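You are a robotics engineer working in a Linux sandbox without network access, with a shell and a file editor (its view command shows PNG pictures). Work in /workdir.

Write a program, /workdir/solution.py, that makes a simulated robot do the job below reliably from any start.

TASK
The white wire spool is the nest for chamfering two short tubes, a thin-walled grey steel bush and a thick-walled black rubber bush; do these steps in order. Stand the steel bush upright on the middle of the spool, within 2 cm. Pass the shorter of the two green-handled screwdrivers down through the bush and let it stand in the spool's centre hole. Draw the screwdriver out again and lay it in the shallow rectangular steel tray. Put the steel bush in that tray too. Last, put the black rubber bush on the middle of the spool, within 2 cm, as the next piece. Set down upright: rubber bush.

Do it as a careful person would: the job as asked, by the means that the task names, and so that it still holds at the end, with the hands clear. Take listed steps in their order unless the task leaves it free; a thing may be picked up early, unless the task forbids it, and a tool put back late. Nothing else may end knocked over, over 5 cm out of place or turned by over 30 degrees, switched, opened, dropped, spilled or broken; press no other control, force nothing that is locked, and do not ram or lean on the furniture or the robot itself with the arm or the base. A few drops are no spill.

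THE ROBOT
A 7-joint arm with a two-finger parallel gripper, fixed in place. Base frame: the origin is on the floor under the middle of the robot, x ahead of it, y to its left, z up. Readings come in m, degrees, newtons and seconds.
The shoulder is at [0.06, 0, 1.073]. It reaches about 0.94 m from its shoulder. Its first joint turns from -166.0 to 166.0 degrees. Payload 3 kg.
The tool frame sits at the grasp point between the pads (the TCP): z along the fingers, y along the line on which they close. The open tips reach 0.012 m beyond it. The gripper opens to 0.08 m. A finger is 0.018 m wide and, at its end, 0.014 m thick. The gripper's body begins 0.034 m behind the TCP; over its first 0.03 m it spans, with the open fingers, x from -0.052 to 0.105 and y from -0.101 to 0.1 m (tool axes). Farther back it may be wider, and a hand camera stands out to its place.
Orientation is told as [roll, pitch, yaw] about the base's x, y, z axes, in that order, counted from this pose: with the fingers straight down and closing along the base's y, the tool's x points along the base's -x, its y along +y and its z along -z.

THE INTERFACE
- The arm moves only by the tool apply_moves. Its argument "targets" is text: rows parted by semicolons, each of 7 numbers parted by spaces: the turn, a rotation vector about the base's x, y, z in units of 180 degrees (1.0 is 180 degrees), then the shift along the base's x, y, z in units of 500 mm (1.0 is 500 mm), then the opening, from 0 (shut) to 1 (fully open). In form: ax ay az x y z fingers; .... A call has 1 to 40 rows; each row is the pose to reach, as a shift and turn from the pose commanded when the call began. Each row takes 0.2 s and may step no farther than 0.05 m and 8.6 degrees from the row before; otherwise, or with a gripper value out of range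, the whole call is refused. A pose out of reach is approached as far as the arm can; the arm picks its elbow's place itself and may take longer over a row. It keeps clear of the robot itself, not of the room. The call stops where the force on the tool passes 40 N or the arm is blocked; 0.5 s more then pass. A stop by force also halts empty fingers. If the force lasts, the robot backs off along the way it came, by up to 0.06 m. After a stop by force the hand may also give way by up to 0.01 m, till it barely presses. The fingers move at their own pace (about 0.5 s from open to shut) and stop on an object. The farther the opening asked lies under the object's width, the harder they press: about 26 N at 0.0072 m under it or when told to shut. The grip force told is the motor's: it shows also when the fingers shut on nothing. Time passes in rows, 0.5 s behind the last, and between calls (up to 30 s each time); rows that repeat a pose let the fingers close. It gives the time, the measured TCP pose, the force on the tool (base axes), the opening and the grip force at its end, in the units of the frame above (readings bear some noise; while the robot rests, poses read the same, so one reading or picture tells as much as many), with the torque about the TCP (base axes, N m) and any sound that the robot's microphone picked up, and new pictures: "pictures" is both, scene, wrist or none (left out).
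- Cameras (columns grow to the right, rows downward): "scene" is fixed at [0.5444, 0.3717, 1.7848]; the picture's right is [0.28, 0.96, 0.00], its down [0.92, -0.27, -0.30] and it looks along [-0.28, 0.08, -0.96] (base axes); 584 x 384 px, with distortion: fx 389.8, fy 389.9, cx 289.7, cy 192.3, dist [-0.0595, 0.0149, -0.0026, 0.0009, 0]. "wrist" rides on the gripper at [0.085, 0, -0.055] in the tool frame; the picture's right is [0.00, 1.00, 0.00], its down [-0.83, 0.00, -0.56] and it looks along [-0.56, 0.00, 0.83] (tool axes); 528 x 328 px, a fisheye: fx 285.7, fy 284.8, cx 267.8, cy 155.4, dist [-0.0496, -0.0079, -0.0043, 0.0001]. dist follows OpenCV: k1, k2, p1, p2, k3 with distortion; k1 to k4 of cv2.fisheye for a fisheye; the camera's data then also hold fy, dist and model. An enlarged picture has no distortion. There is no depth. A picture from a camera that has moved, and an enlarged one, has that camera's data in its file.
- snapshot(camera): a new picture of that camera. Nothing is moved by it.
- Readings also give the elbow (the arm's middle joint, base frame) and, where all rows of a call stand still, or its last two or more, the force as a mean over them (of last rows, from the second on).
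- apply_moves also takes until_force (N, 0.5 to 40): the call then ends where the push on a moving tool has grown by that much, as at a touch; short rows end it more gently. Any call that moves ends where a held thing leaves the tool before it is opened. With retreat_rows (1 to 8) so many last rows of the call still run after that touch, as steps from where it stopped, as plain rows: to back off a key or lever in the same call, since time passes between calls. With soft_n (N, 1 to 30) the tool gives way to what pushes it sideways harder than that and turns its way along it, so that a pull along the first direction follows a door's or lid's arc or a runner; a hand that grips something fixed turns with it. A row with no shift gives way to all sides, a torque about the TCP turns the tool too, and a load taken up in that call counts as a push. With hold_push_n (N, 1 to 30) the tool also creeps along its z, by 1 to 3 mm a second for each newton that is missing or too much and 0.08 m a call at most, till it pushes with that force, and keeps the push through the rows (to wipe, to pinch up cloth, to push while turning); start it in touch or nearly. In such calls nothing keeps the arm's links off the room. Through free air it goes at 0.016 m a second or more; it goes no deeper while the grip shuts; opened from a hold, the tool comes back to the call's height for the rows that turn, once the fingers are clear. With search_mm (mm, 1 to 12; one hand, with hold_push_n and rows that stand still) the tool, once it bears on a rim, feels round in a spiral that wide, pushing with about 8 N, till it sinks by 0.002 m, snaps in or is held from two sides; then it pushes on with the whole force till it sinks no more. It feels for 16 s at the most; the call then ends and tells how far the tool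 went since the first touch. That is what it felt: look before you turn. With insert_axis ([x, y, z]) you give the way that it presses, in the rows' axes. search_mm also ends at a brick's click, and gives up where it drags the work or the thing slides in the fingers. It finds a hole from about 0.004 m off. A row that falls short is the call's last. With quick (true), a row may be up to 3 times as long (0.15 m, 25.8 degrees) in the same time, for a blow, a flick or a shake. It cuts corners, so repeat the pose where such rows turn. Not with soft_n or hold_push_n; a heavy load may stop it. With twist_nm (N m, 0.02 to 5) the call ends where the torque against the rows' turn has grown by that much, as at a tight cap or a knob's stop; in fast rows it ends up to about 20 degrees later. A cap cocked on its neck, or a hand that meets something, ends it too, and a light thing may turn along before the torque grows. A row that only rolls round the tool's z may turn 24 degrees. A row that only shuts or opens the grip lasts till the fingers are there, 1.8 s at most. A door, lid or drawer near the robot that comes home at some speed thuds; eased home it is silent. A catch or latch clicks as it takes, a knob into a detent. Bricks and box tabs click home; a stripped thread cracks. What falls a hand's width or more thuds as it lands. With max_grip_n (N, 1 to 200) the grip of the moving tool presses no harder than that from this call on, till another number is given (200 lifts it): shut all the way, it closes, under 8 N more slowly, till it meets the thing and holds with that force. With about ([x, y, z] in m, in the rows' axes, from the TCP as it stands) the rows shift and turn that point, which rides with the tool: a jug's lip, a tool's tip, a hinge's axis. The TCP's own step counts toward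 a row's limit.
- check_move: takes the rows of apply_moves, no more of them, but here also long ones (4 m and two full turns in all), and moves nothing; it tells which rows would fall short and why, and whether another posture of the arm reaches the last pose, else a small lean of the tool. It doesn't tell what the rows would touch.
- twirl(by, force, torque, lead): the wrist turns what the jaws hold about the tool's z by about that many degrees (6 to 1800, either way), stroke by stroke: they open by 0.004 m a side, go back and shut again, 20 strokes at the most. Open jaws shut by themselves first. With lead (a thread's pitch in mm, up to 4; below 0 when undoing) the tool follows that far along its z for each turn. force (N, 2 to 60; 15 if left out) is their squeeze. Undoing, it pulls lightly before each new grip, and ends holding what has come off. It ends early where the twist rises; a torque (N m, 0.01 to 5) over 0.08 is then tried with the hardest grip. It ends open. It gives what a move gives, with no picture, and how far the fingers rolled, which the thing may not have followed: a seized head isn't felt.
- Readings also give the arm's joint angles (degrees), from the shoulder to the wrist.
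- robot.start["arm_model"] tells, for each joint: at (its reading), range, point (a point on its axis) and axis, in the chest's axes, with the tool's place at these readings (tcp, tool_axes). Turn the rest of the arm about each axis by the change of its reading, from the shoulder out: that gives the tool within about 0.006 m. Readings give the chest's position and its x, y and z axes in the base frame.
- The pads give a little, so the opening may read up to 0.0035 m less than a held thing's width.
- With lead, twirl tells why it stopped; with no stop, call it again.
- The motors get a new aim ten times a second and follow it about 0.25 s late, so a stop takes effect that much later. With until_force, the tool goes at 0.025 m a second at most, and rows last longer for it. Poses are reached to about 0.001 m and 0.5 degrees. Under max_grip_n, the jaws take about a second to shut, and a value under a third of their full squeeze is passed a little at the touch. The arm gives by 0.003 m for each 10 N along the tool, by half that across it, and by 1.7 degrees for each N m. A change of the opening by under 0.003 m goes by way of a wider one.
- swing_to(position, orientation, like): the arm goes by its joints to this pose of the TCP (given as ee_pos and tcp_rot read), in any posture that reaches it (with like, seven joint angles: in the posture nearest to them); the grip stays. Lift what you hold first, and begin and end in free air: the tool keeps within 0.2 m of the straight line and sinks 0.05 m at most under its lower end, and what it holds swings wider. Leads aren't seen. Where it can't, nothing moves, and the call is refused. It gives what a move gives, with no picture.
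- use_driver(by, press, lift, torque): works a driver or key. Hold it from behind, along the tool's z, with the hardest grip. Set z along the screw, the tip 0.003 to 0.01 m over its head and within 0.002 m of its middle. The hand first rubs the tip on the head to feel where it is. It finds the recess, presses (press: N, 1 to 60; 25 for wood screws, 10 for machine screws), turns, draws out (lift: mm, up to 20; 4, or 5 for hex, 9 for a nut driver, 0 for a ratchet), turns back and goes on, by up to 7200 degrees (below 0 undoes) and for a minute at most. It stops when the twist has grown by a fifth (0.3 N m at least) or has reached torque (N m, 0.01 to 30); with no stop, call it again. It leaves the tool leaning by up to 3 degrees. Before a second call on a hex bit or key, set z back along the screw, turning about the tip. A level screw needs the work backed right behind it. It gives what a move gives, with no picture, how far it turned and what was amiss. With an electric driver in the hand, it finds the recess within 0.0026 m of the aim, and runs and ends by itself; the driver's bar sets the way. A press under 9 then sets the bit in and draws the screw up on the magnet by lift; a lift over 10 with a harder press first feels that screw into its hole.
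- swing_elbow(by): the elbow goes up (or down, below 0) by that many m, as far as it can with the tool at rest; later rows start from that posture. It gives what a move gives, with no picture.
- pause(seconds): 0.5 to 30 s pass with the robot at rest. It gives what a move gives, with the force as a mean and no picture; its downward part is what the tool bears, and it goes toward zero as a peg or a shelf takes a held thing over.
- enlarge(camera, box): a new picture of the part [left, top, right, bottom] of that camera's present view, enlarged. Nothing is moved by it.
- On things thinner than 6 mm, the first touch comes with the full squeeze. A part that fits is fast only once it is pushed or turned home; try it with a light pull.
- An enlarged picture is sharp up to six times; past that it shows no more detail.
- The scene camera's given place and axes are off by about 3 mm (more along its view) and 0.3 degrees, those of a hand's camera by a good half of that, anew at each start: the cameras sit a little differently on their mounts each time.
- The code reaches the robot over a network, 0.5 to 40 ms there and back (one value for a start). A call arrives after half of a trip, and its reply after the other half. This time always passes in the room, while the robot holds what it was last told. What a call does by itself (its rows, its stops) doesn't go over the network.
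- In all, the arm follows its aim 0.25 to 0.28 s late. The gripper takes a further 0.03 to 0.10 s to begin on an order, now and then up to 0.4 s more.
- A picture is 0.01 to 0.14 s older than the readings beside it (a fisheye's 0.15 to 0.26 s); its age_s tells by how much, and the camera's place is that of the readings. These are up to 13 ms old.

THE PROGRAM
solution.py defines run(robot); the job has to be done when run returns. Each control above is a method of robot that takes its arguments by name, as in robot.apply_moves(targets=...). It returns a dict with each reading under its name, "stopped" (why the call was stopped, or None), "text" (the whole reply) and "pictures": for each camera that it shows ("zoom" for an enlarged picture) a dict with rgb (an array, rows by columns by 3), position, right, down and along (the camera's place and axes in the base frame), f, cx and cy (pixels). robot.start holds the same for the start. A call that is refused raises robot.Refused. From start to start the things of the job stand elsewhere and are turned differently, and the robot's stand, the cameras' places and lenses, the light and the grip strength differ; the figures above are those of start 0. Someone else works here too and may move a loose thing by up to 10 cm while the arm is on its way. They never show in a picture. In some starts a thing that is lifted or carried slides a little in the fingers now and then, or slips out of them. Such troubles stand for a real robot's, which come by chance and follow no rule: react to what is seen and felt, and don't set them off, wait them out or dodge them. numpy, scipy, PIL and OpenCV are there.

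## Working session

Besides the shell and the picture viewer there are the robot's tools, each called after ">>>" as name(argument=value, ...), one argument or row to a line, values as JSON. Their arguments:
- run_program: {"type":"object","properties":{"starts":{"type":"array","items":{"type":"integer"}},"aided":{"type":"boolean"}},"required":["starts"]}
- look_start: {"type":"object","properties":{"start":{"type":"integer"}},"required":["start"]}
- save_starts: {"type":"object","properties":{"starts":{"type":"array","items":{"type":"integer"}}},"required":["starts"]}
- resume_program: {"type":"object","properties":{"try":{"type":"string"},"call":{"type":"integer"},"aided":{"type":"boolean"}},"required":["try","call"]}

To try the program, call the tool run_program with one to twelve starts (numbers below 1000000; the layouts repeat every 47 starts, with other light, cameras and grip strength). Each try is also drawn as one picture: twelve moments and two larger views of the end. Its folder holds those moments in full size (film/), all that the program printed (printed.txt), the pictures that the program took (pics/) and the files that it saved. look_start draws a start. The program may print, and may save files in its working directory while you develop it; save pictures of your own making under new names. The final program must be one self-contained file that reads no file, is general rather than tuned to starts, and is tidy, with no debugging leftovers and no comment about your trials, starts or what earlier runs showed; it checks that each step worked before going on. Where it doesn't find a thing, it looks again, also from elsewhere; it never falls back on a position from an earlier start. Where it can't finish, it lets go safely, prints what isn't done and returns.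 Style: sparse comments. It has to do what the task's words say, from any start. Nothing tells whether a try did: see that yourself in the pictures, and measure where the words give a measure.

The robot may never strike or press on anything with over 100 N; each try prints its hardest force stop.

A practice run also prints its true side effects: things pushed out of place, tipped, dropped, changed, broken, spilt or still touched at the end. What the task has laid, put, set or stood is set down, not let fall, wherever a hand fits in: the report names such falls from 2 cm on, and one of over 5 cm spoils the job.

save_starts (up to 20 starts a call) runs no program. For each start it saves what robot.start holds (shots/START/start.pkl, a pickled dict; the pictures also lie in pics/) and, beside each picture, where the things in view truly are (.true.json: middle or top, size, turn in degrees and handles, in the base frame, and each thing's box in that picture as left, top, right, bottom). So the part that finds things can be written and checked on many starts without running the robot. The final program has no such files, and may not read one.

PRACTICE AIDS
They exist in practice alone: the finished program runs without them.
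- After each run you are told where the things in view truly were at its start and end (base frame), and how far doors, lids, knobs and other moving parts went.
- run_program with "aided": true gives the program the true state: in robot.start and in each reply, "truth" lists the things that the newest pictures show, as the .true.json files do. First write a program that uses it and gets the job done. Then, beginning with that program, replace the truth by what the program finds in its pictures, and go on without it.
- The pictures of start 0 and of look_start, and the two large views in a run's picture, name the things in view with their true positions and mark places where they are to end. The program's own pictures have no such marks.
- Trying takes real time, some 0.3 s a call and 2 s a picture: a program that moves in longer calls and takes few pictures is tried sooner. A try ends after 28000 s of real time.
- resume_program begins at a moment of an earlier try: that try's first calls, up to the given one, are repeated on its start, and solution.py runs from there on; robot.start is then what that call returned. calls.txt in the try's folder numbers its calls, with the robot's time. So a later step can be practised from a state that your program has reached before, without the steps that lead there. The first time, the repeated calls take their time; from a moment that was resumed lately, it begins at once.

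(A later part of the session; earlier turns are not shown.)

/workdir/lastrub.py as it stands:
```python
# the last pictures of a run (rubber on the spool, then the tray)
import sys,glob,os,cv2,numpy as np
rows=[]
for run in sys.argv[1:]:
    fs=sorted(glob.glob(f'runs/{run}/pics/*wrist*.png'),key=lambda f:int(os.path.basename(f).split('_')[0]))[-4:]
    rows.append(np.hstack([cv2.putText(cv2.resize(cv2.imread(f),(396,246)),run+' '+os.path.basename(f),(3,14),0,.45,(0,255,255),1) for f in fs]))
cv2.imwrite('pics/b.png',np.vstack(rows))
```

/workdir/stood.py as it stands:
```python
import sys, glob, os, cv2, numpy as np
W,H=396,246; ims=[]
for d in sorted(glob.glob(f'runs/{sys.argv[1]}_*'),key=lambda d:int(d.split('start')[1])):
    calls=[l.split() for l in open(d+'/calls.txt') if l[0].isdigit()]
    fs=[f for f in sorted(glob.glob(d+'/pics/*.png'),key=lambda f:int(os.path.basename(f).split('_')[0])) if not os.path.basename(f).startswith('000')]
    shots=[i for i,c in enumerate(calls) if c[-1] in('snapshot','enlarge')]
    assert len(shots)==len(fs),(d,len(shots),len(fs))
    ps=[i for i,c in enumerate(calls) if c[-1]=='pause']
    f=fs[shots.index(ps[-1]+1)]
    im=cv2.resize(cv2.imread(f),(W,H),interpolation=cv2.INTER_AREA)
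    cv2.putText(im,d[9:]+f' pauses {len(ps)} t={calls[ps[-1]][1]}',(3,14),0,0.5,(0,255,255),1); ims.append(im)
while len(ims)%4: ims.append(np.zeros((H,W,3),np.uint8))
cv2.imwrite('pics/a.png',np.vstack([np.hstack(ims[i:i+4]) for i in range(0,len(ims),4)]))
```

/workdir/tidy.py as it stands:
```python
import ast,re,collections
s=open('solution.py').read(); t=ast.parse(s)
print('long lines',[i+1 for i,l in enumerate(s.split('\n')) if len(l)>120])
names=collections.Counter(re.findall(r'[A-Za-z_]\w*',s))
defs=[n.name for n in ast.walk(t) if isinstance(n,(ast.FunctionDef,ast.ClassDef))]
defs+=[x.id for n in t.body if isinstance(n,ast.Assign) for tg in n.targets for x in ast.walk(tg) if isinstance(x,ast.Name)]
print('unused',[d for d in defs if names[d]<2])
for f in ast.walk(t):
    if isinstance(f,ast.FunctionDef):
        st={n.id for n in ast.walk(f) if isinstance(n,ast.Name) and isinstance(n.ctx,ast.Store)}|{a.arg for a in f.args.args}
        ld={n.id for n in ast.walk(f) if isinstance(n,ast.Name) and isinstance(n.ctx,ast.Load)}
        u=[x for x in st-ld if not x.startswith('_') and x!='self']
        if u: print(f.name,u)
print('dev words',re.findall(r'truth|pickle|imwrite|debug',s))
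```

```bash
cd /workdir && python stood.py 058 && python lastrub.py 058_start1036 && python - <<'E'
import cv2,numpy as np
a=cv2.imread('pics/a.png'); b=cv2.imread('pics/b.png'); a=cv2.resize(a,None,fx=.75,fy=.75,interpolation=cv2.INTER_AREA)
b=b[:, :min(b.shape[1],420)]; b=cv2.resize(b,None,fx=300/b.shape[1],fy=300/b.shape[1])
o=np.zeros((a.shape[0],a.shape[1]+300,3),np.uint8); o[:,:a.shape[1]]=a; o[:b.shape[0],a.shape[1]:]=b[:a.shape[0]]; cv2.imwrite('pics/a.png',o)
E
cat runs/058_start1069/printed.txt; sed -n 1,100p runs/058_start1069/calls.txt | awk '{printf "%s:%s:%s ", $1,$2,substr($4,1,5)}'
```

```text
the arm was stopped on its way; trying again
the screwdriver did not go through the bush into the hole; trying again
the screwdriver did not go through the bush into the hole; trying again
1:3.5:enlar 2:3.9:enlar 3:4.5:check 4:7.5:apply 5:7.5:snaps 6:7.8:check 7:13.2:apply 8:14.7:apply 9:14.7:snaps 10:15.0:check 11:20.4:apply 12:22.3:apply 13:22.3:snaps 14:22.7:check 15:28.0:apply 16:31.8:apply 17:31.8:snaps 18:32.8:check 19:36.0:apply 20:36.0:snaps 21:36.1:enlar 22:37.2:check 23:38.8:apply 24:38.8:snaps 25:40.2:apply 26:41.1:apply 27:42.1:apply 28:43.0:apply 29:45.6:apply 30:46.7:apply 31:48.2:apply 32:50.0:apply 33:50.1:check 34:53.3:apply 35:53.3:snaps 36:54.4:apply 37:55.4:apply 38:56.3:apply 39:58.1:apply 40:60.6:apply 41:61.5:apply 42:62.7:apply 43:63.6:apply 44:65.6:apply 45:65.7:check 46:67.0:apply 47:67.0:snaps 48:67.3:enlar 49:68.5:check 50:73.8:apply 51:75.6:apply 52:75.6:snaps 53:76.4:check 54:78.3:apply 55:78.4:snaps 56:79.4:apply 57:80.4:apply 58:82.9:apply 59:84.0:apply 60:85.6:apply 61:87.3:apply 62:87.6:check 63:87.6:check 64:87.6:check 65:87.7:check 66:87.7:check 67:87.8:check 68:87.8:check 69:87.8:check 70:87.9:check 71:87.9:check 72:88.0:check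 73:88.0:check 74:88.0:check 75:92.2:apply 76:93.1:apply 77:93.3:check 78:97.9:apply 79:97.9:snaps 80:98.1:enlar 81:98.8:check 82:104.1:apply 83:107.7:apply 84:107.7:snaps 85:108.7:apply 86:109.6:apply 87:110.6:apply 88:111.5:apply 89:115.2:apply 90:117.5:apply 91:119.3:apply 92:119.6:check 93:122.5:apply 94:122.5:snaps 95:122.8:enlar 96:123.4:check 97:125.9:apply 98:126.0:snaps 99:127.2:apply 100:128.1:apply 
```

View /workdir/pics/a.png

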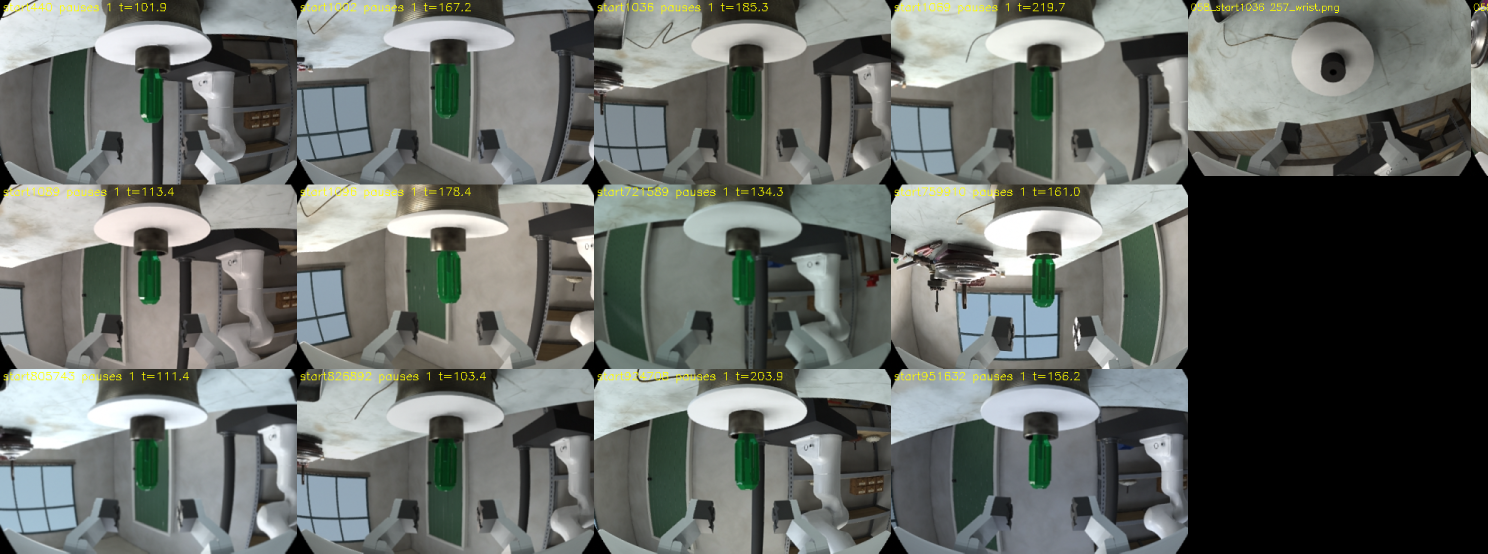

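View /workdir/runs/058_start1069/film.png

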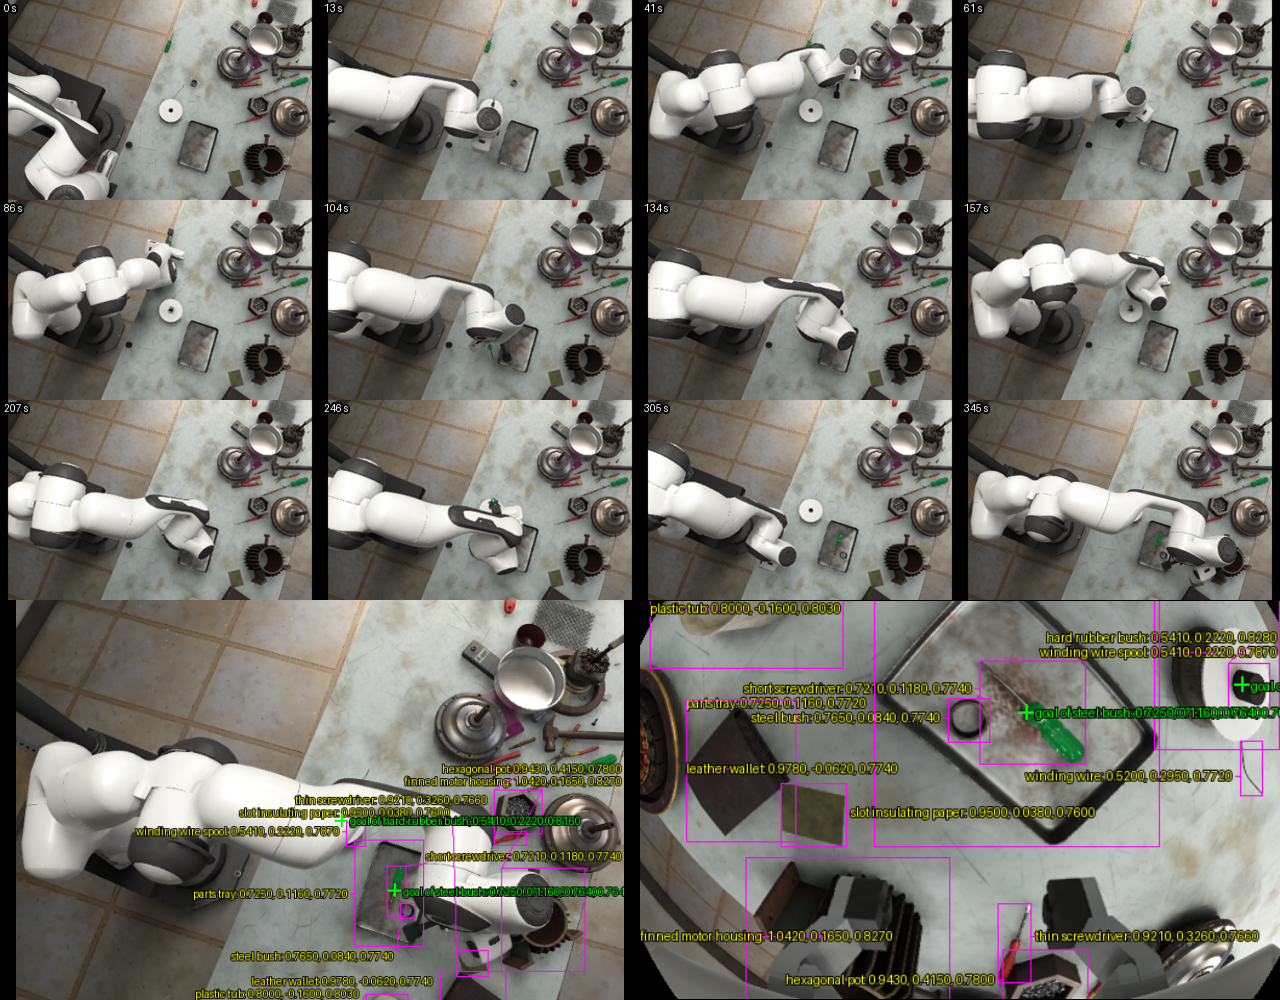

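>>> run_program(
  starts=[708750,668606,892597,950904,108447,916494,602771,951412,433513,428498,499450,473230],
)

```text
start 708750: the program ran to its end; ended at 251 s after 167 calls; force stops 0; side effects: none; picture: runs/059_start708750/film.png
truly, at the start (base frame, m): steel bush middle [0.121, 0.641, 0.77], turned -46.0 degrees; winding wire spool middle [0.327, 0.437, 0.787], turned -36.0 degrees; short screwdriver middle [0.275, 0.667, 0.77], turned 174.0 degrees; parts tray top [0.508, 0.546, 0.764], turned -7.0 degrees; hard rubber bush middle [0.529, 0.233, 0.773], turned -155.0 degrees; winding wire middle [0.221, 0.431, 0.761]
truly, at the end (base frame, m): steel bush middle [0.472, 0.513, 0.774], turned -98.0 degrees; winding wire spool middle [0.327, 0.437, 0.787], turned -36.0 degrees; short screwdriver middle [0.512, 0.544, 0.774], turned -34.0 degrees; parts tray top [0.508, 0.546, 0.764], turned -7.0 degrees; hard rubber bush middle [0.326, 0.436, 0.828], turned -146.0 degrees; parts tray middle [0.508, 0.546, 0.772], turned -7.0 degrees; plastic tub middle [0.75, 0.453, 0.803], turned 135.0 degrees; winding wire middle [0.221, 0.431, 0.761]; slot insulating paper middle [0.716, 0.699, 0.76], its own corners [[0.758, 0.72, 0.76], [0.685, 0.736, 0.76], [0.673, 0.677, 0.76], [0.746, 0.662, 0.76]], 100% lying open; leather wallet middle [0.806, 0.647, 0.774], turned 121.0 degrees
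truly, parts that move: combination pliers handle turns from 0 (shut) to 32 (open) degrees: 0 at the start, 0 to 0 on the way, 0 at the end; tare key slides from 0 (shut) to 2 (open) mm: -0 at the start, -0 to -0 on the way, -0 at the end

start 668606: the program ran to its end; ended at 252 s after 176 calls; force stops 0; side effects: none; picture: runs/059_start668606/film.png
truly, at the start (base frame, m): steel bush middle [0.122, 0.781, 0.77], turned -16.0 degrees; winding wire spool middle [0.431, 0.437, 0.788], turned 170.0 degrees; short screwdriver middle [0.067, 0.612, 0.77], turned 171.0 degrees; parts tray top [0.403, 0.7, 0.764], turned -45.0 degrees; hard rubber bush middle [0.591, 0.386, 0.773], turned 54.0 degrees; winding wire middle [0.469, 0.495, 0.768]; plastic tub middle [0.714, 0.488, 0.803], turned 135.0 degrees
truly, at the end (base frame, m): steel bush middle [0.402, 0.647, 0.774], turned -151.0 degrees; winding wire spool middle [0.431, 0.437, 0.788], turned 170.0 degrees; short screwdriver middle [0.403, 0.697, 0.774], turned -20.0 degrees; parts tray top [0.403, 0.7, 0.764], turned -45.0 degrees; hard rubber bush middle [0.43, 0.437, 0.829], turned 69.0 degrees; parts tray middle [0.403, 0.7, 0.772], turned -45.0 degrees; winding wire middle [0.469, 0.495, 0.768]; slot insulating paper middle [0.68, 0.734, 0.76], its own corners [[0.723, 0.756, 0.76], [0.65, 0.771, 0.76], [0.637, 0.712, 0.76], [0.711, 0.697, 0.76]], 100% lying open; thin screwdriver middle [0.456, 0.917, 0.766], turned -98.0 degrees; finned motor housing middle [0.655, 0.888, 0.827], turned 135.0 degrees; plastic tub middle [0.714, 0.488, 0.803], turned 135.0 degrees; hexagonal pot middle [0.409, 0.996, 0.78], turned 141.0 degrees; leather wallet middle [0.771,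 0.683, 0.774], turned 121.0 degrees; grey fan top cover middle [0.167, 0.976, 0.833], turned 175.0 degrees; combination pliers handle middle [0.291, 1.009, 0.767], turned to 0.0 degrees (shut 0.0, open 32.0); grey fan stator middle [0.167, 0.976, 0.853], turned 175.0 degrees
truly, parts that move: combination pliers handle turns from 0 (shut) to 32 (open) degrees: 0 at the start, 0 to 0 on the way, 0 at the end

start 892597: the program ran to its end; ended at 249 s after 180 calls; force stops 0; side effects: none; picture: runs/059_start892597/film.png
truly, at the start (base frame, m): steel bush middle [0.277, 0.697, 0.77], turned 155.0 degrees; winding wire spool middle [0.378, 0.422, 0.787], turned -155.0 degrees; short screwdriver middle [0.157, 0.619, 0.77], turned -94.0 degrees; parts tray top [0.596, 0.647, 0.764], turned -65.0 degrees; hard rubber bush middle [0.368, 0.564, 0.773], turned 102.0 degrees; winding wire middle [0.438, 0.52, 0.776]
truly, at the end (base frame, m): steel bush middle [0.647, 0.632, 0.774], turned -60.0 degrees; winding wire spool middle [0.378, 0.422, 0.787], turned -155.0 degrees; short screwdriver middle [0.578, 0.639, 0.774], turned 115.0 degrees; parts tray top [0.596, 0.647, 0.764], turned -65.0 degrees; hard rubber bush middle [0.379, 0.423, 0.828], turned 88.0 degrees; parts tray middle [0.596, 0.647, 0.772], turned -65.0 degrees; plastic tub middle [0.785, 0.488, 0.803], turned 135.0 degrees; winding wire middle [0.438, 0.52, 0.776]; slot insulating paper middle [0.751, 0.734, 0.76], its own corners [[0.794, 0.756, 0.76], [0.72, 0.771, 0.76], [0.708, 0.712, 0.76], [0.781, 0.697, 0.76]], 100% lying open; leather wallet middle [0.842, 0.683, 0.774], turned 121.0 degrees; finned motor housing middle [0.726, 0.888, 0.827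], turned 135.0 degrees; thin screwdriver middle [0.527, 0.917, 0.766], turned -98.0 degrees; burnt fan stator middle [1.011, 0.629, 0.837], turned 155.0 degrees; burnt fan bottom cover middle [1.011, 0.629, 0.778], turned 155.0 degrees
truly, parts that move: combination pliers handle turns from 0 (shut) to 32 (open) degrees: 0 at the start, 0 to 0 on the way, 0 at the end; tare key slides from 0 (shut) to 2 (open) mm: -0 at the start, -0 to -0 on the way, -0 at the end

start 950904: the program ran to its end; ended at 247 s after 174 calls; force stops 0; side effects: none; picture: runs/059_start950904/film.png
truly, at the start (base frame, m): steel bush middle [0.121, 0.771, 0.77], turned -105.0 degrees; winding wire spool middle [0.343, 0.432, 0.787], turned -9.0 degrees; short screwdriver middle [0.016, 0.673, 0.77], turned -6.0 degrees; parts tray top [0.502, 0.639, 0.764], turned 156.0 degrees; hard rubber bush middle [0.561, 0.319, 0.773], turned 148.0 degrees; winding wire middle [0.251, 0.38, 0.76]
truly, at the end (base frame, m): steel bush middle [0.456, 0.621, 0.774], turned 155.0 degrees; winding wire spool middle [0.343, 0.432, 0.787], turned -9.0 degrees; short screwdriver middle [0.503, 0.639, 0.774], turned -25.0 degrees; parts tray top [0.502, 0.639, 0.764], turned 156.0 degrees; hard rubber bush middle [0.343, 0.431, 0.828], turned 179.0 degrees; parts tray middle [0.502, 0.639, 0.772], turned 156.0 degrees; slot insulating paper middle [0.68, 0.734, 0.76], its own corners [[0.723, 0.756, 0.76], [0.65, 0.771, 0.76], [0.637, 0.712, 0.76], [0.711, 0.697, 0.76]], 100% lying open; plastic tub middle [0.714, 0.488, 0.803], turned 135.0 degrees; finned motor housing middle [0.655, 0.888, 0.827], turned 135.0 degrees; winding wire middle [0.251, 0.38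, 0.76]; leather wallet middle [0.771, 0.683, 0.774], turned 121.0 degrees; thin screwdriver middle [0.456, 0.917, 0.766], turned -98.0 degrees; hexagonal pot middle [0.409, 0.996, 0.78], turned 141.0 degrees
truly, parts that move: combination pliers handle turns from 0 (shut) to 32 (open) degrees: 0 at the start, 0 to 0 on the way, 0 at the end; tare key slides from 0 (shut) to 2 (open) mm: -0 at the start, -0 to -0 on the way, -0 at the end

start 108447: the program ran to its end; ended at 278 s after 199 calls; force stops 0; side effects: none; picture: runs/059_start108447/film.png
truly, at the start (base frame, m): steel bush middle [0.173, 0.556, 0.77], turned -173.0 degrees; winding wire spool middle [0.359, 0.541, 0.787], turned 23.0 degrees; short screwdriver middle [0.299, 0.663, 0.77], turned -132.0 degrees; parts tray top [0.573, 0.672, 0.764], turned 147.0 degrees; hard rubber bush middle [0.433, 0.468, 0.773], turned -56.0 degrees
truly, at the end (base frame, m): steel bush middle [0.606, 0.655, 0.774], turned -102.0 degrees; winding wire spool middle [0.359, 0.541, 0.787], turned 23.0 degrees; short screwdriver middle [0.554, 0.689, 0.774], turned 96.0 degrees; parts tray top [0.573, 0.672, 0.764], turned 147.0 degrees; hard rubber bush middle [0.359, 0.541, 0.828], turned -56.0 degrees; parts tray middle [0.573, 0.672, 0.772], turned 147.0 degrees; plastic tub middle [0.75, 0.523, 0.803], turned 135.0 degrees; slot insulating paper middle [0.716, 0.769, 0.76], its own corners [[0.758, 0.791, 0.76], [0.685, 0.806, 0.76], [0.673, 0.748, 0.76], [0.746, 0.732, 0.76]], 100% lying open; leather wallet middle [0.806, 0.718, 0.774], turned 121.0 degrees; winding wire middle [0.271, 0.578, 0.794]; finned motor housing middle [0.691, 0.924, 0.827], turned 135.0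 degrees; thin screwdriver middle [0.491, 0.952, 0.766], turned -98.0 degrees; burnt fan stator middle [0.976, 0.665, 0.837], turned 155.0 degrees; burnt fan bottom cover middle [0.976, 0.665, 0.778], turned 155.0 degrees
truly, parts that move: combination pliers handle turns from 0 (shut) to 32 (open) degrees: 0 at the start, 0 to 0 on the way, 0 at the end

start 916494: the program ran to its end; ended at 237 s after 177 calls; force stops 0; side effects: none; picture: runs/059_start916494/film.png
truly, at the start (base frame, m): steel bush middle [0.607, 0.202, 0.77], turned 173.0 degrees; winding wire spool middle [0.545, 0.105, 0.788], turned 94.0 degrees; short screwdriver middle [0.679, 0.306, 0.77], turned 32.0 degrees; parts tray top [0.818, 0.079, 0.764], turned 103.0 degrees; hard rubber bush middle [0.584, -0.058, 0.773], turned -9.0 degrees
truly, at the end (base frame, m): steel bush middle [0.792, 0.035, 0.774], turned 81.0 degrees; winding wire spool middle [0.545, 0.106, 0.788], turned 94.0 degrees; short screwdriver middle [0.822, 0.078, 0.774], turned -52.0 degrees; parts tray top [0.818, 0.079, 0.764], turned 103.0 degrees; hard rubber bush middle [0.545, 0.106, 0.829], turned 23.0 degrees; parts tray middle [0.818, 0.079, 0.772], turned 103.0 degrees; winding wire middle [0.584, 0.112, 0.768]; slot insulating paper middle [1.0, -0.012, 0.76], its own corners [[1.046, -0.027, 0.76], [1.005, 0.036, 0.76], [0.954, 0.003, 0.76], [0.995, -0.06, 0.76]], 100% lying open; plastic tub middle [0.85, -0.21, 0.803], turned 90.0 degrees; finned motor housing middle [1.092, 0.115, 0.827], turned 90.0 degrees; leather wallet middle [1.028, -0.112, 0.774], turned 76.0 degrees; thin screwdriver middle [0.971, 0.276, 0.766], turned -143.0 degrees; hexagonal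 pot middle [0.993, 0.365, 0.78], turned 96.0 degrees
truly, parts that move: combination pliers handle turns from 0 (shut) to 32 (open) degrees: 0 at the start, 0 to 0 on the way, 0 at the end

start 602771: the program ran to its end; ended at 369 s after 272 calls; force stops 0; side effects: none; picture: runs/059_start602771/film.png
truly, at the start (base frame, m): steel bush middle [0.246, 0.686, 0.77], turned -37.0 degrees; winding wire spool middle [0.357, 0.527, 0.788], turned 98.0 degrees; short screwdriver middle [0.156, 0.605, 0.77], turned -163.0 degrees; parts tray top [0.448, 0.712, 0.764], turned 150.0 degrees; hard rubber bush middle [0.356, 0.376, 0.773], turned -75.0 degrees; winding wire middle [0.417, 0.526, 0.768]
truly, at the end (base frame, m): steel bush middle [0.461, 0.662, 0.774], turned -142.0 degrees; winding wire spool middle [0.357, 0.527, 0.788], turned 98.0 degrees; short screwdriver middle [0.45, 0.711, 0.774], turned -5.0 degrees; parts tray top [0.448, 0.712, 0.764], turned 150.0 degrees; hard rubber bush middle [0.357, 0.529, 0.829], turned -60.0 degrees; parts tray middle [0.448, 0.712, 0.772], turned 150.0 degrees; winding wire middle [0.417, 0.526, 0.768]; slot insulating paper middle [0.716, 0.769, 0.76], its own corners [[0.758, 0.791, 0.76], [0.685, 0.806, 0.76], [0.673, 0.748, 0.76], [0.746, 0.732, 0.76]], 100% lying open; plastic tub middle [0.75, 0.523, 0.803], turned 135.0 degrees; finned motor housing middle [0.691, 0.924, 0.827], turned 135.0 degrees; thin screwdriver middle [0.491, 0.952, 0.766], turned -98.0 degrees; leather wallet middle [0.806, 0.718, 0.774], turned 121.0 degrees; hexagonal pot middle [0.444, 1.031, 0.78], turned 141.0 degrees
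truly, parts that move: combination pliers handle turns from 0 (shut) to 32 (open) degrees: 0 at the start, 0 to 0 on the way, 0 at the end
the short screwdriver slipped out of the fingers; trying again
the hand met something above the short screwdriver; trying again
the screwdriver did not go through the bush into the hole; trying again
the screwdriver did not go through the bush into the hole; trying again

start 951412: the program ran to its end; ended at 266 s after 188 calls; force stops 0; side effects: none; picture: runs/059_start951412/film.png
truly, at the start (base frame, m): steel bush middle [0.268, 0.429, 0.77], turned 18.0 degrees; winding wire spool middle [0.413, 0.313, 0.787], turned -56.0 degrees; short screwdriver middle [0.275, 0.538, 0.77], turned -143.0 degrees; parts tray top [0.496, 0.501, 0.764], turned -139.0 degrees; hard rubber bush middle [0.576, 0.264, 0.773], turned -45.0 degrees
truly, at the end (base frame, m): steel bush middle [0.554, 0.552, 0.774], turned -45.0 degrees; winding wire spool middle [0.413, 0.313, 0.787], turned -56.0 degrees; short screwdriver middle [0.481, 0.484, 0.774], turned -114.0 degrees; parts tray top [0.496, 0.501, 0.764], turned -139.0 degrees; hard rubber bush middle [0.414, 0.312, 0.828], turned -30.0 degrees; parts tray middle [0.496, 0.501, 0.772], turned -139.0 degrees; plastic tub middle [0.714, 0.417, 0.803], turned 135.0 degrees; slot insulating paper middle [0.68, 0.663, 0.76], its own corners [[0.723, 0.685, 0.76], [0.65, 0.7, 0.76], [0.637, 0.642, 0.76], [0.711, 0.626, 0.76]], 100% lying open; leather wallet middle [0.771, 0.612, 0.774], turned 121.0 degrees; finned motor housing middle [0.655, 0.818, 0.827], turned 135.0 degrees; winding wire middle [0.337, 0.377, 0.774]; thin screwdriver middle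 [0.456, 0.846, 0.766], turned -98.0 degrees; burnt fan stator middle [0.94, 0.559, 0.837], turned 155.0 degrees; burnt fan bottom cover middle [0.94, 0.559, 0.778], turned 155.0 degrees
truly, parts that move: combination pliers handle turns from 0 (shut) to 32 (open) degrees: 0 at the start, 0 to 0 on the way, 0 at the end

start 433513: the program ran to its end; ended at 258 s after 184 calls; force stops 0; side effects: none; picture: runs/059_start433513/film.png
truly, at the start (base frame, m): steel bush middle [0.27, 0.709, 0.77], turned -131.0 degrees; winding wire spool middle [0.24, 0.485, 0.787], turned -169.0 degrees; short screwdriver middle [0.064, 0.645, 0.77], turned 154.0 degrees; parts tray top [0.486, 0.695, 0.764], turned 154.0 degrees; hard rubber bush middle [0.337, 0.364, 0.773], turned -103.0 degrees; winding wire middle [0.301, 0.567, 0.776]
truly, at the end (base frame, m): steel bush middle [0.5, 0.646, 0.774], turned 130.0 degrees; winding wire spool middle [0.24, 0.485, 0.787], turned -169.0 degrees; short screwdriver middle [0.484, 0.7, 0.774], turned 0.0 degrees; parts tray top [0.486, 0.695, 0.764], turned 154.0 degrees; hard rubber bush middle [0.239, 0.485, 0.828], turned -86.0 degrees; parts tray middle [0.486, 0.695, 0.772], turned 154.0 degrees; plastic tub middle [0.679, 0.523, 0.803], turned 135.0 degrees; slot insulating paper middle [0.645, 0.769, 0.76], its own corners [[0.688, 0.791, 0.76], [0.614, 0.806, 0.76], [0.602, 0.748, 0.76], [0.675, 0.732, 0.76]], 100% lying open; winding wire middle [0.301, 0.567, 0.776]; leather wallet middle [0.736, 0.718, 0.774], turned 121.0 degrees; finned motor housing middle [0.62, 0.924, 0.827], turned 135.0 degrees; thin screwdriver middle [0.421, 0.952, 0.766], turned -98.0 degrees;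 burnt fan stator middle [0.905, 0.665, 0.837], turned 155.0 degrees
truly, parts that move: combination pliers handle turns from 0 (shut) to 32 (open) degrees: 0 at the start, 0 to 0 on the way, 0 at the end

start 428498: the program ran to its end; ended at 299 s after 218 calls; force stops 0; side effects: none; picture: runs/059_start428498/film.png
truly, at the start (base frame, m): steel bush middle [0.252, 0.402, 0.77], turned 16.0 degrees; winding wire spool middle [0.357, 0.286, 0.787], turned 24.0 degrees; short screwdriver middle [0.097, 0.566, 0.77], turned -68.0 degrees; parts tray top [0.567, 0.484, 0.764], turned 49.0 degrees; hard rubber bush middle [0.581, 0.209, 0.773], turned 146.0 degrees; winding wire middle [0.307, 0.202, 0.74]
truly, at the end (base frame, m): steel bush middle [0.522, 0.429, 0.774], turned 22.0 degrees; winding wire spool middle [0.357, 0.286, 0.787], turned 24.0 degrees; short screwdriver middle [0.583, 0.501, 0.774], turned 49.0 degrees; parts tray top [0.567, 0.484, 0.764], turned 49.0 degrees; hard rubber bush middle [0.357, 0.285, 0.828], turned 161.0 degrees; parts tray middle [0.567, 0.484, 0.772], turned 49.0 degrees; plastic tub middle [0.714, 0.417, 0.803], turned 135.0 degrees; slot insulating paper middle [0.68, 0.663, 0.76], its own corners [[0.723, 0.685, 0.76], [0.65, 0.7, 0.76], [0.637, 0.642, 0.76], [0.711, 0.626, 0.76]], 100% lying open; leather wallet middle [0.771, 0.612, 0.774], turned 121.0 degrees; winding wire middle [0.307, 0.202, 0.74]; finned motor housing middle [0.655, 0.818, 0.827], turned 135.0 degrees
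truly, parts that move: combination pliers handle turns from 0 (shut) to 32 (open) degrees: 0 at the start, 0 to 0 on the way, 0 at the end
the short screwdriver slipped out of the fingers; trying again

start 499450: the program ran to its end; ended at 232 s after 173 calls; force stops 0; side effects: none; picture: runs/059_start499450/film.png
truly, at the start (base frame, m): steel bush middle [0.368, 0.583, 0.77], turned -115.0 degrees; winding wire spool middle [0.283, 0.423, 0.787], turned -139.0 degrees; short screwdriver middle [0.176, 0.547, 0.77], turned -27.0 degrees; parts tray top [0.517, 0.619, 0.764], turned 130.0 degrees; hard rubber bush middle [0.444, 0.328, 0.773], turned 123.0 degrees; winding wire middle [0.31, 0.533, 0.776]
truly, at the end (base frame, m): steel bush middle [0.512, 0.567, 0.774], turned 149.0 degrees; winding wire spool middle [0.283, 0.423, 0.787], turned -139.0 degrees; short screwdriver middle [0.517, 0.62, 0.774], turned -24.0 degrees; parts tray top [0.517, 0.619, 0.764], turned 130.0 degrees; hard rubber bush middle [0.282, 0.425, 0.828], turned 151.0 degrees; parts tray middle [0.517, 0.619, 0.772], turned 130.0 degrees; plastic tub middle [0.714, 0.488, 0.803], turned 135.0 degrees; winding wire middle [0.31, 0.533, 0.776]; slot insulating paper middle [0.68, 0.734, 0.76], its own corners [[0.723, 0.756, 0.76], [0.65, 0.771, 0.76], [0.637, 0.712, 0.76], [0.711, 0.697, 0.76]], 100% lying open; leather wallet middle [0.771, 0.683, 0.774], turned 121.0 degrees; finned motor housing middle [0.655, 0.888, 0.827], turned 135.0 degrees; thin screwdriver middle [0.456, 0.917, 0.766], turned -98.0 degrees
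truly, parts that move: combination pliers handle turns from 0 (shut) to 32 (open) degrees: 0 at the start, 0 to 0 on the way, 0 at the end

start 473230: the program ran to its end; ended at 233 s after 177 calls; force stops 0; side effects: none; picture: runs/059_start473230/film.png
truly, at the start (base frame, m): steel bush middle [0.351, 0.59, 0.77], turned 18.0 degrees; winding wire spool middle [0.214, 0.573, 0.787], turned -49.0 degrees; short screwdriver middle [0.263, 0.798, 0.77], turned 30.0 degrees; parts tray top [0.575, 0.596, 0.764], turned -126.0 degrees; hard rubber bush middle [0.678, 0.329, 0.773], turned 163.0 degrees; winding wire middle [0.11, 0.591, 0.76]
truly, at the end (base frame, m): steel bush middle [0.585, 0.544, 0.774], turned -52.0 degrees; winding wire spool middle [0.214, 0.573, 0.787], turned -49.0 degrees; short screwdriver middle [0.575, 0.597, 0.774], turned 30.0 degrees; parts tray top [0.575, 0.596, 0.764], turned -126.0 degrees; hard rubber bush middle [0.213, 0.574, 0.828], turned -153.0 degrees; parts tray middle [0.575, 0.596, 0.772], turned -126.0 degrees; plastic tub middle [0.75, 0.523, 0.803], turned 135.0 degrees; slot insulating paper middle [0.716, 0.769, 0.76], its own corners [[0.758, 0.791, 0.76], [0.685, 0.806, 0.76], [0.673, 0.748, 0.76], [0.746, 0.732, 0.76]], 100% lying open; leather wallet middle [0.806, 0.718, 0.774], turned 121.0 degrees; finned motor housing middle [0.691, 0.924, 0.827], turned 135.0 degrees
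truly, parts that move: combination pliers handle turns from 0 (shut) to 32 (open) degrees: 0 at the start, 0 to 0 on the way, 0 at the end
```

```bash
cd /workdir && python stood.py 059 && cmp solution.py runs/059_start473230/solution.py && cmp solution.py runs/058_start440/solution.py && echo same && python tidy.py && grep -nE "open\(['\"]|pickle|truth|np\.load|imread|imwrite" solution.py; for d in runs/058_* runs/059_*; do [ -s $d/printed.txt ] && echo "$d: $(sort $d/printed.txt | uniq -c | tr -s ' ' | tr '\n' '|')"; done
```

```text
same
long lines []
unused []
dev words []
runs/058_start1036:  1 the short screwdriver slipped out of the fingers; trying again|
runs/058_start1069:  1 the arm was stopped on its way; trying again| 2 the screwdriver did not go through the bush into the hole; trying again|
runs/058_start924708:  2 the rubber bush slipped out of the fingers; trying again|
runs/058_start951632:  1 the short screwdriver slipped out of the fingers; trying again|
runs/059_start428498:  1 the short screwdriver slipped out of the fingers; trying again|
runs/059_start602771:  1 the hand met something above the short screwdriver; trying again| 2 the screwdriver did not go through the bush into the hole; trying again| 1 the short screwdriver slipped out of the fingers; trying again|
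```

View /workdir/pics/a.png

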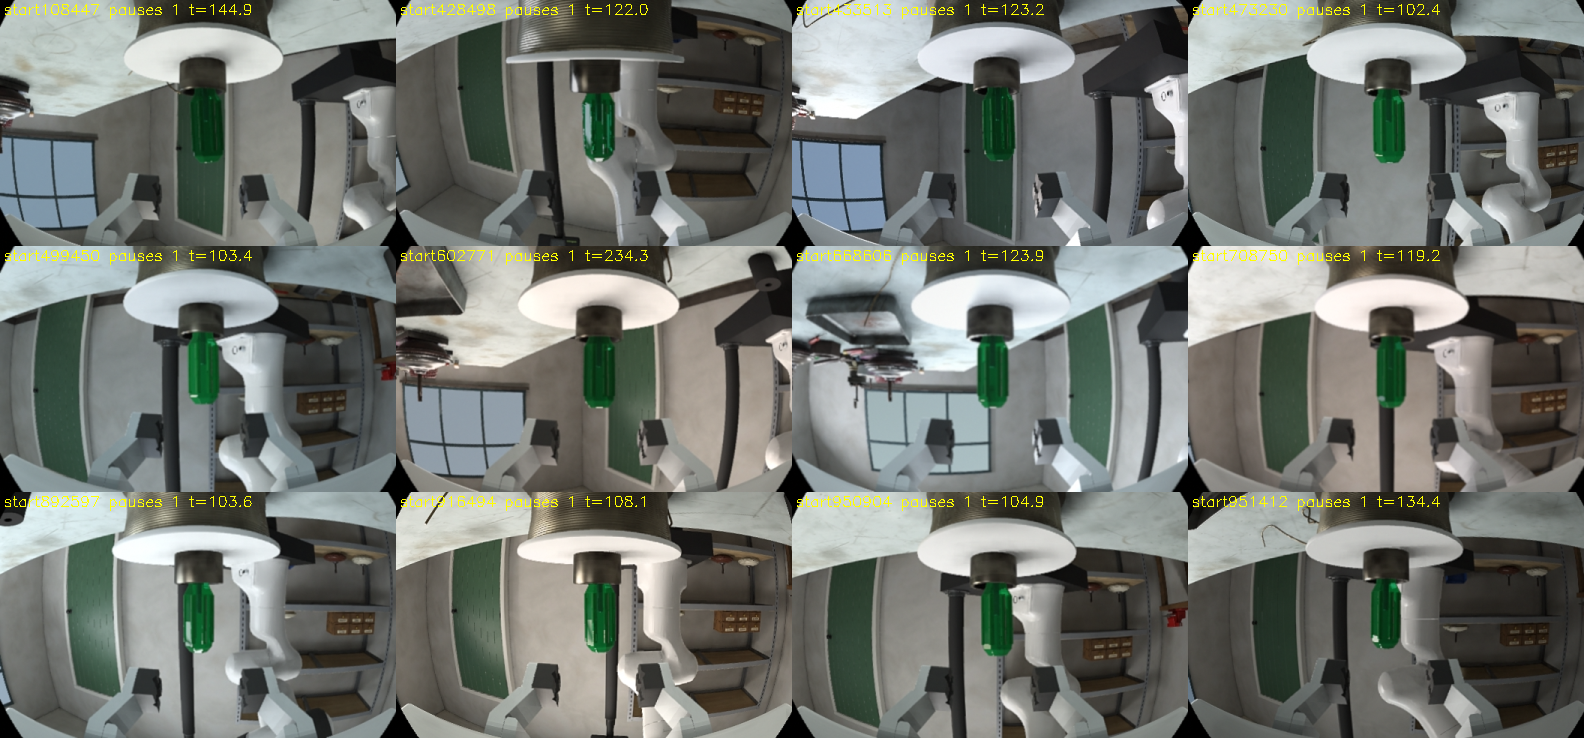

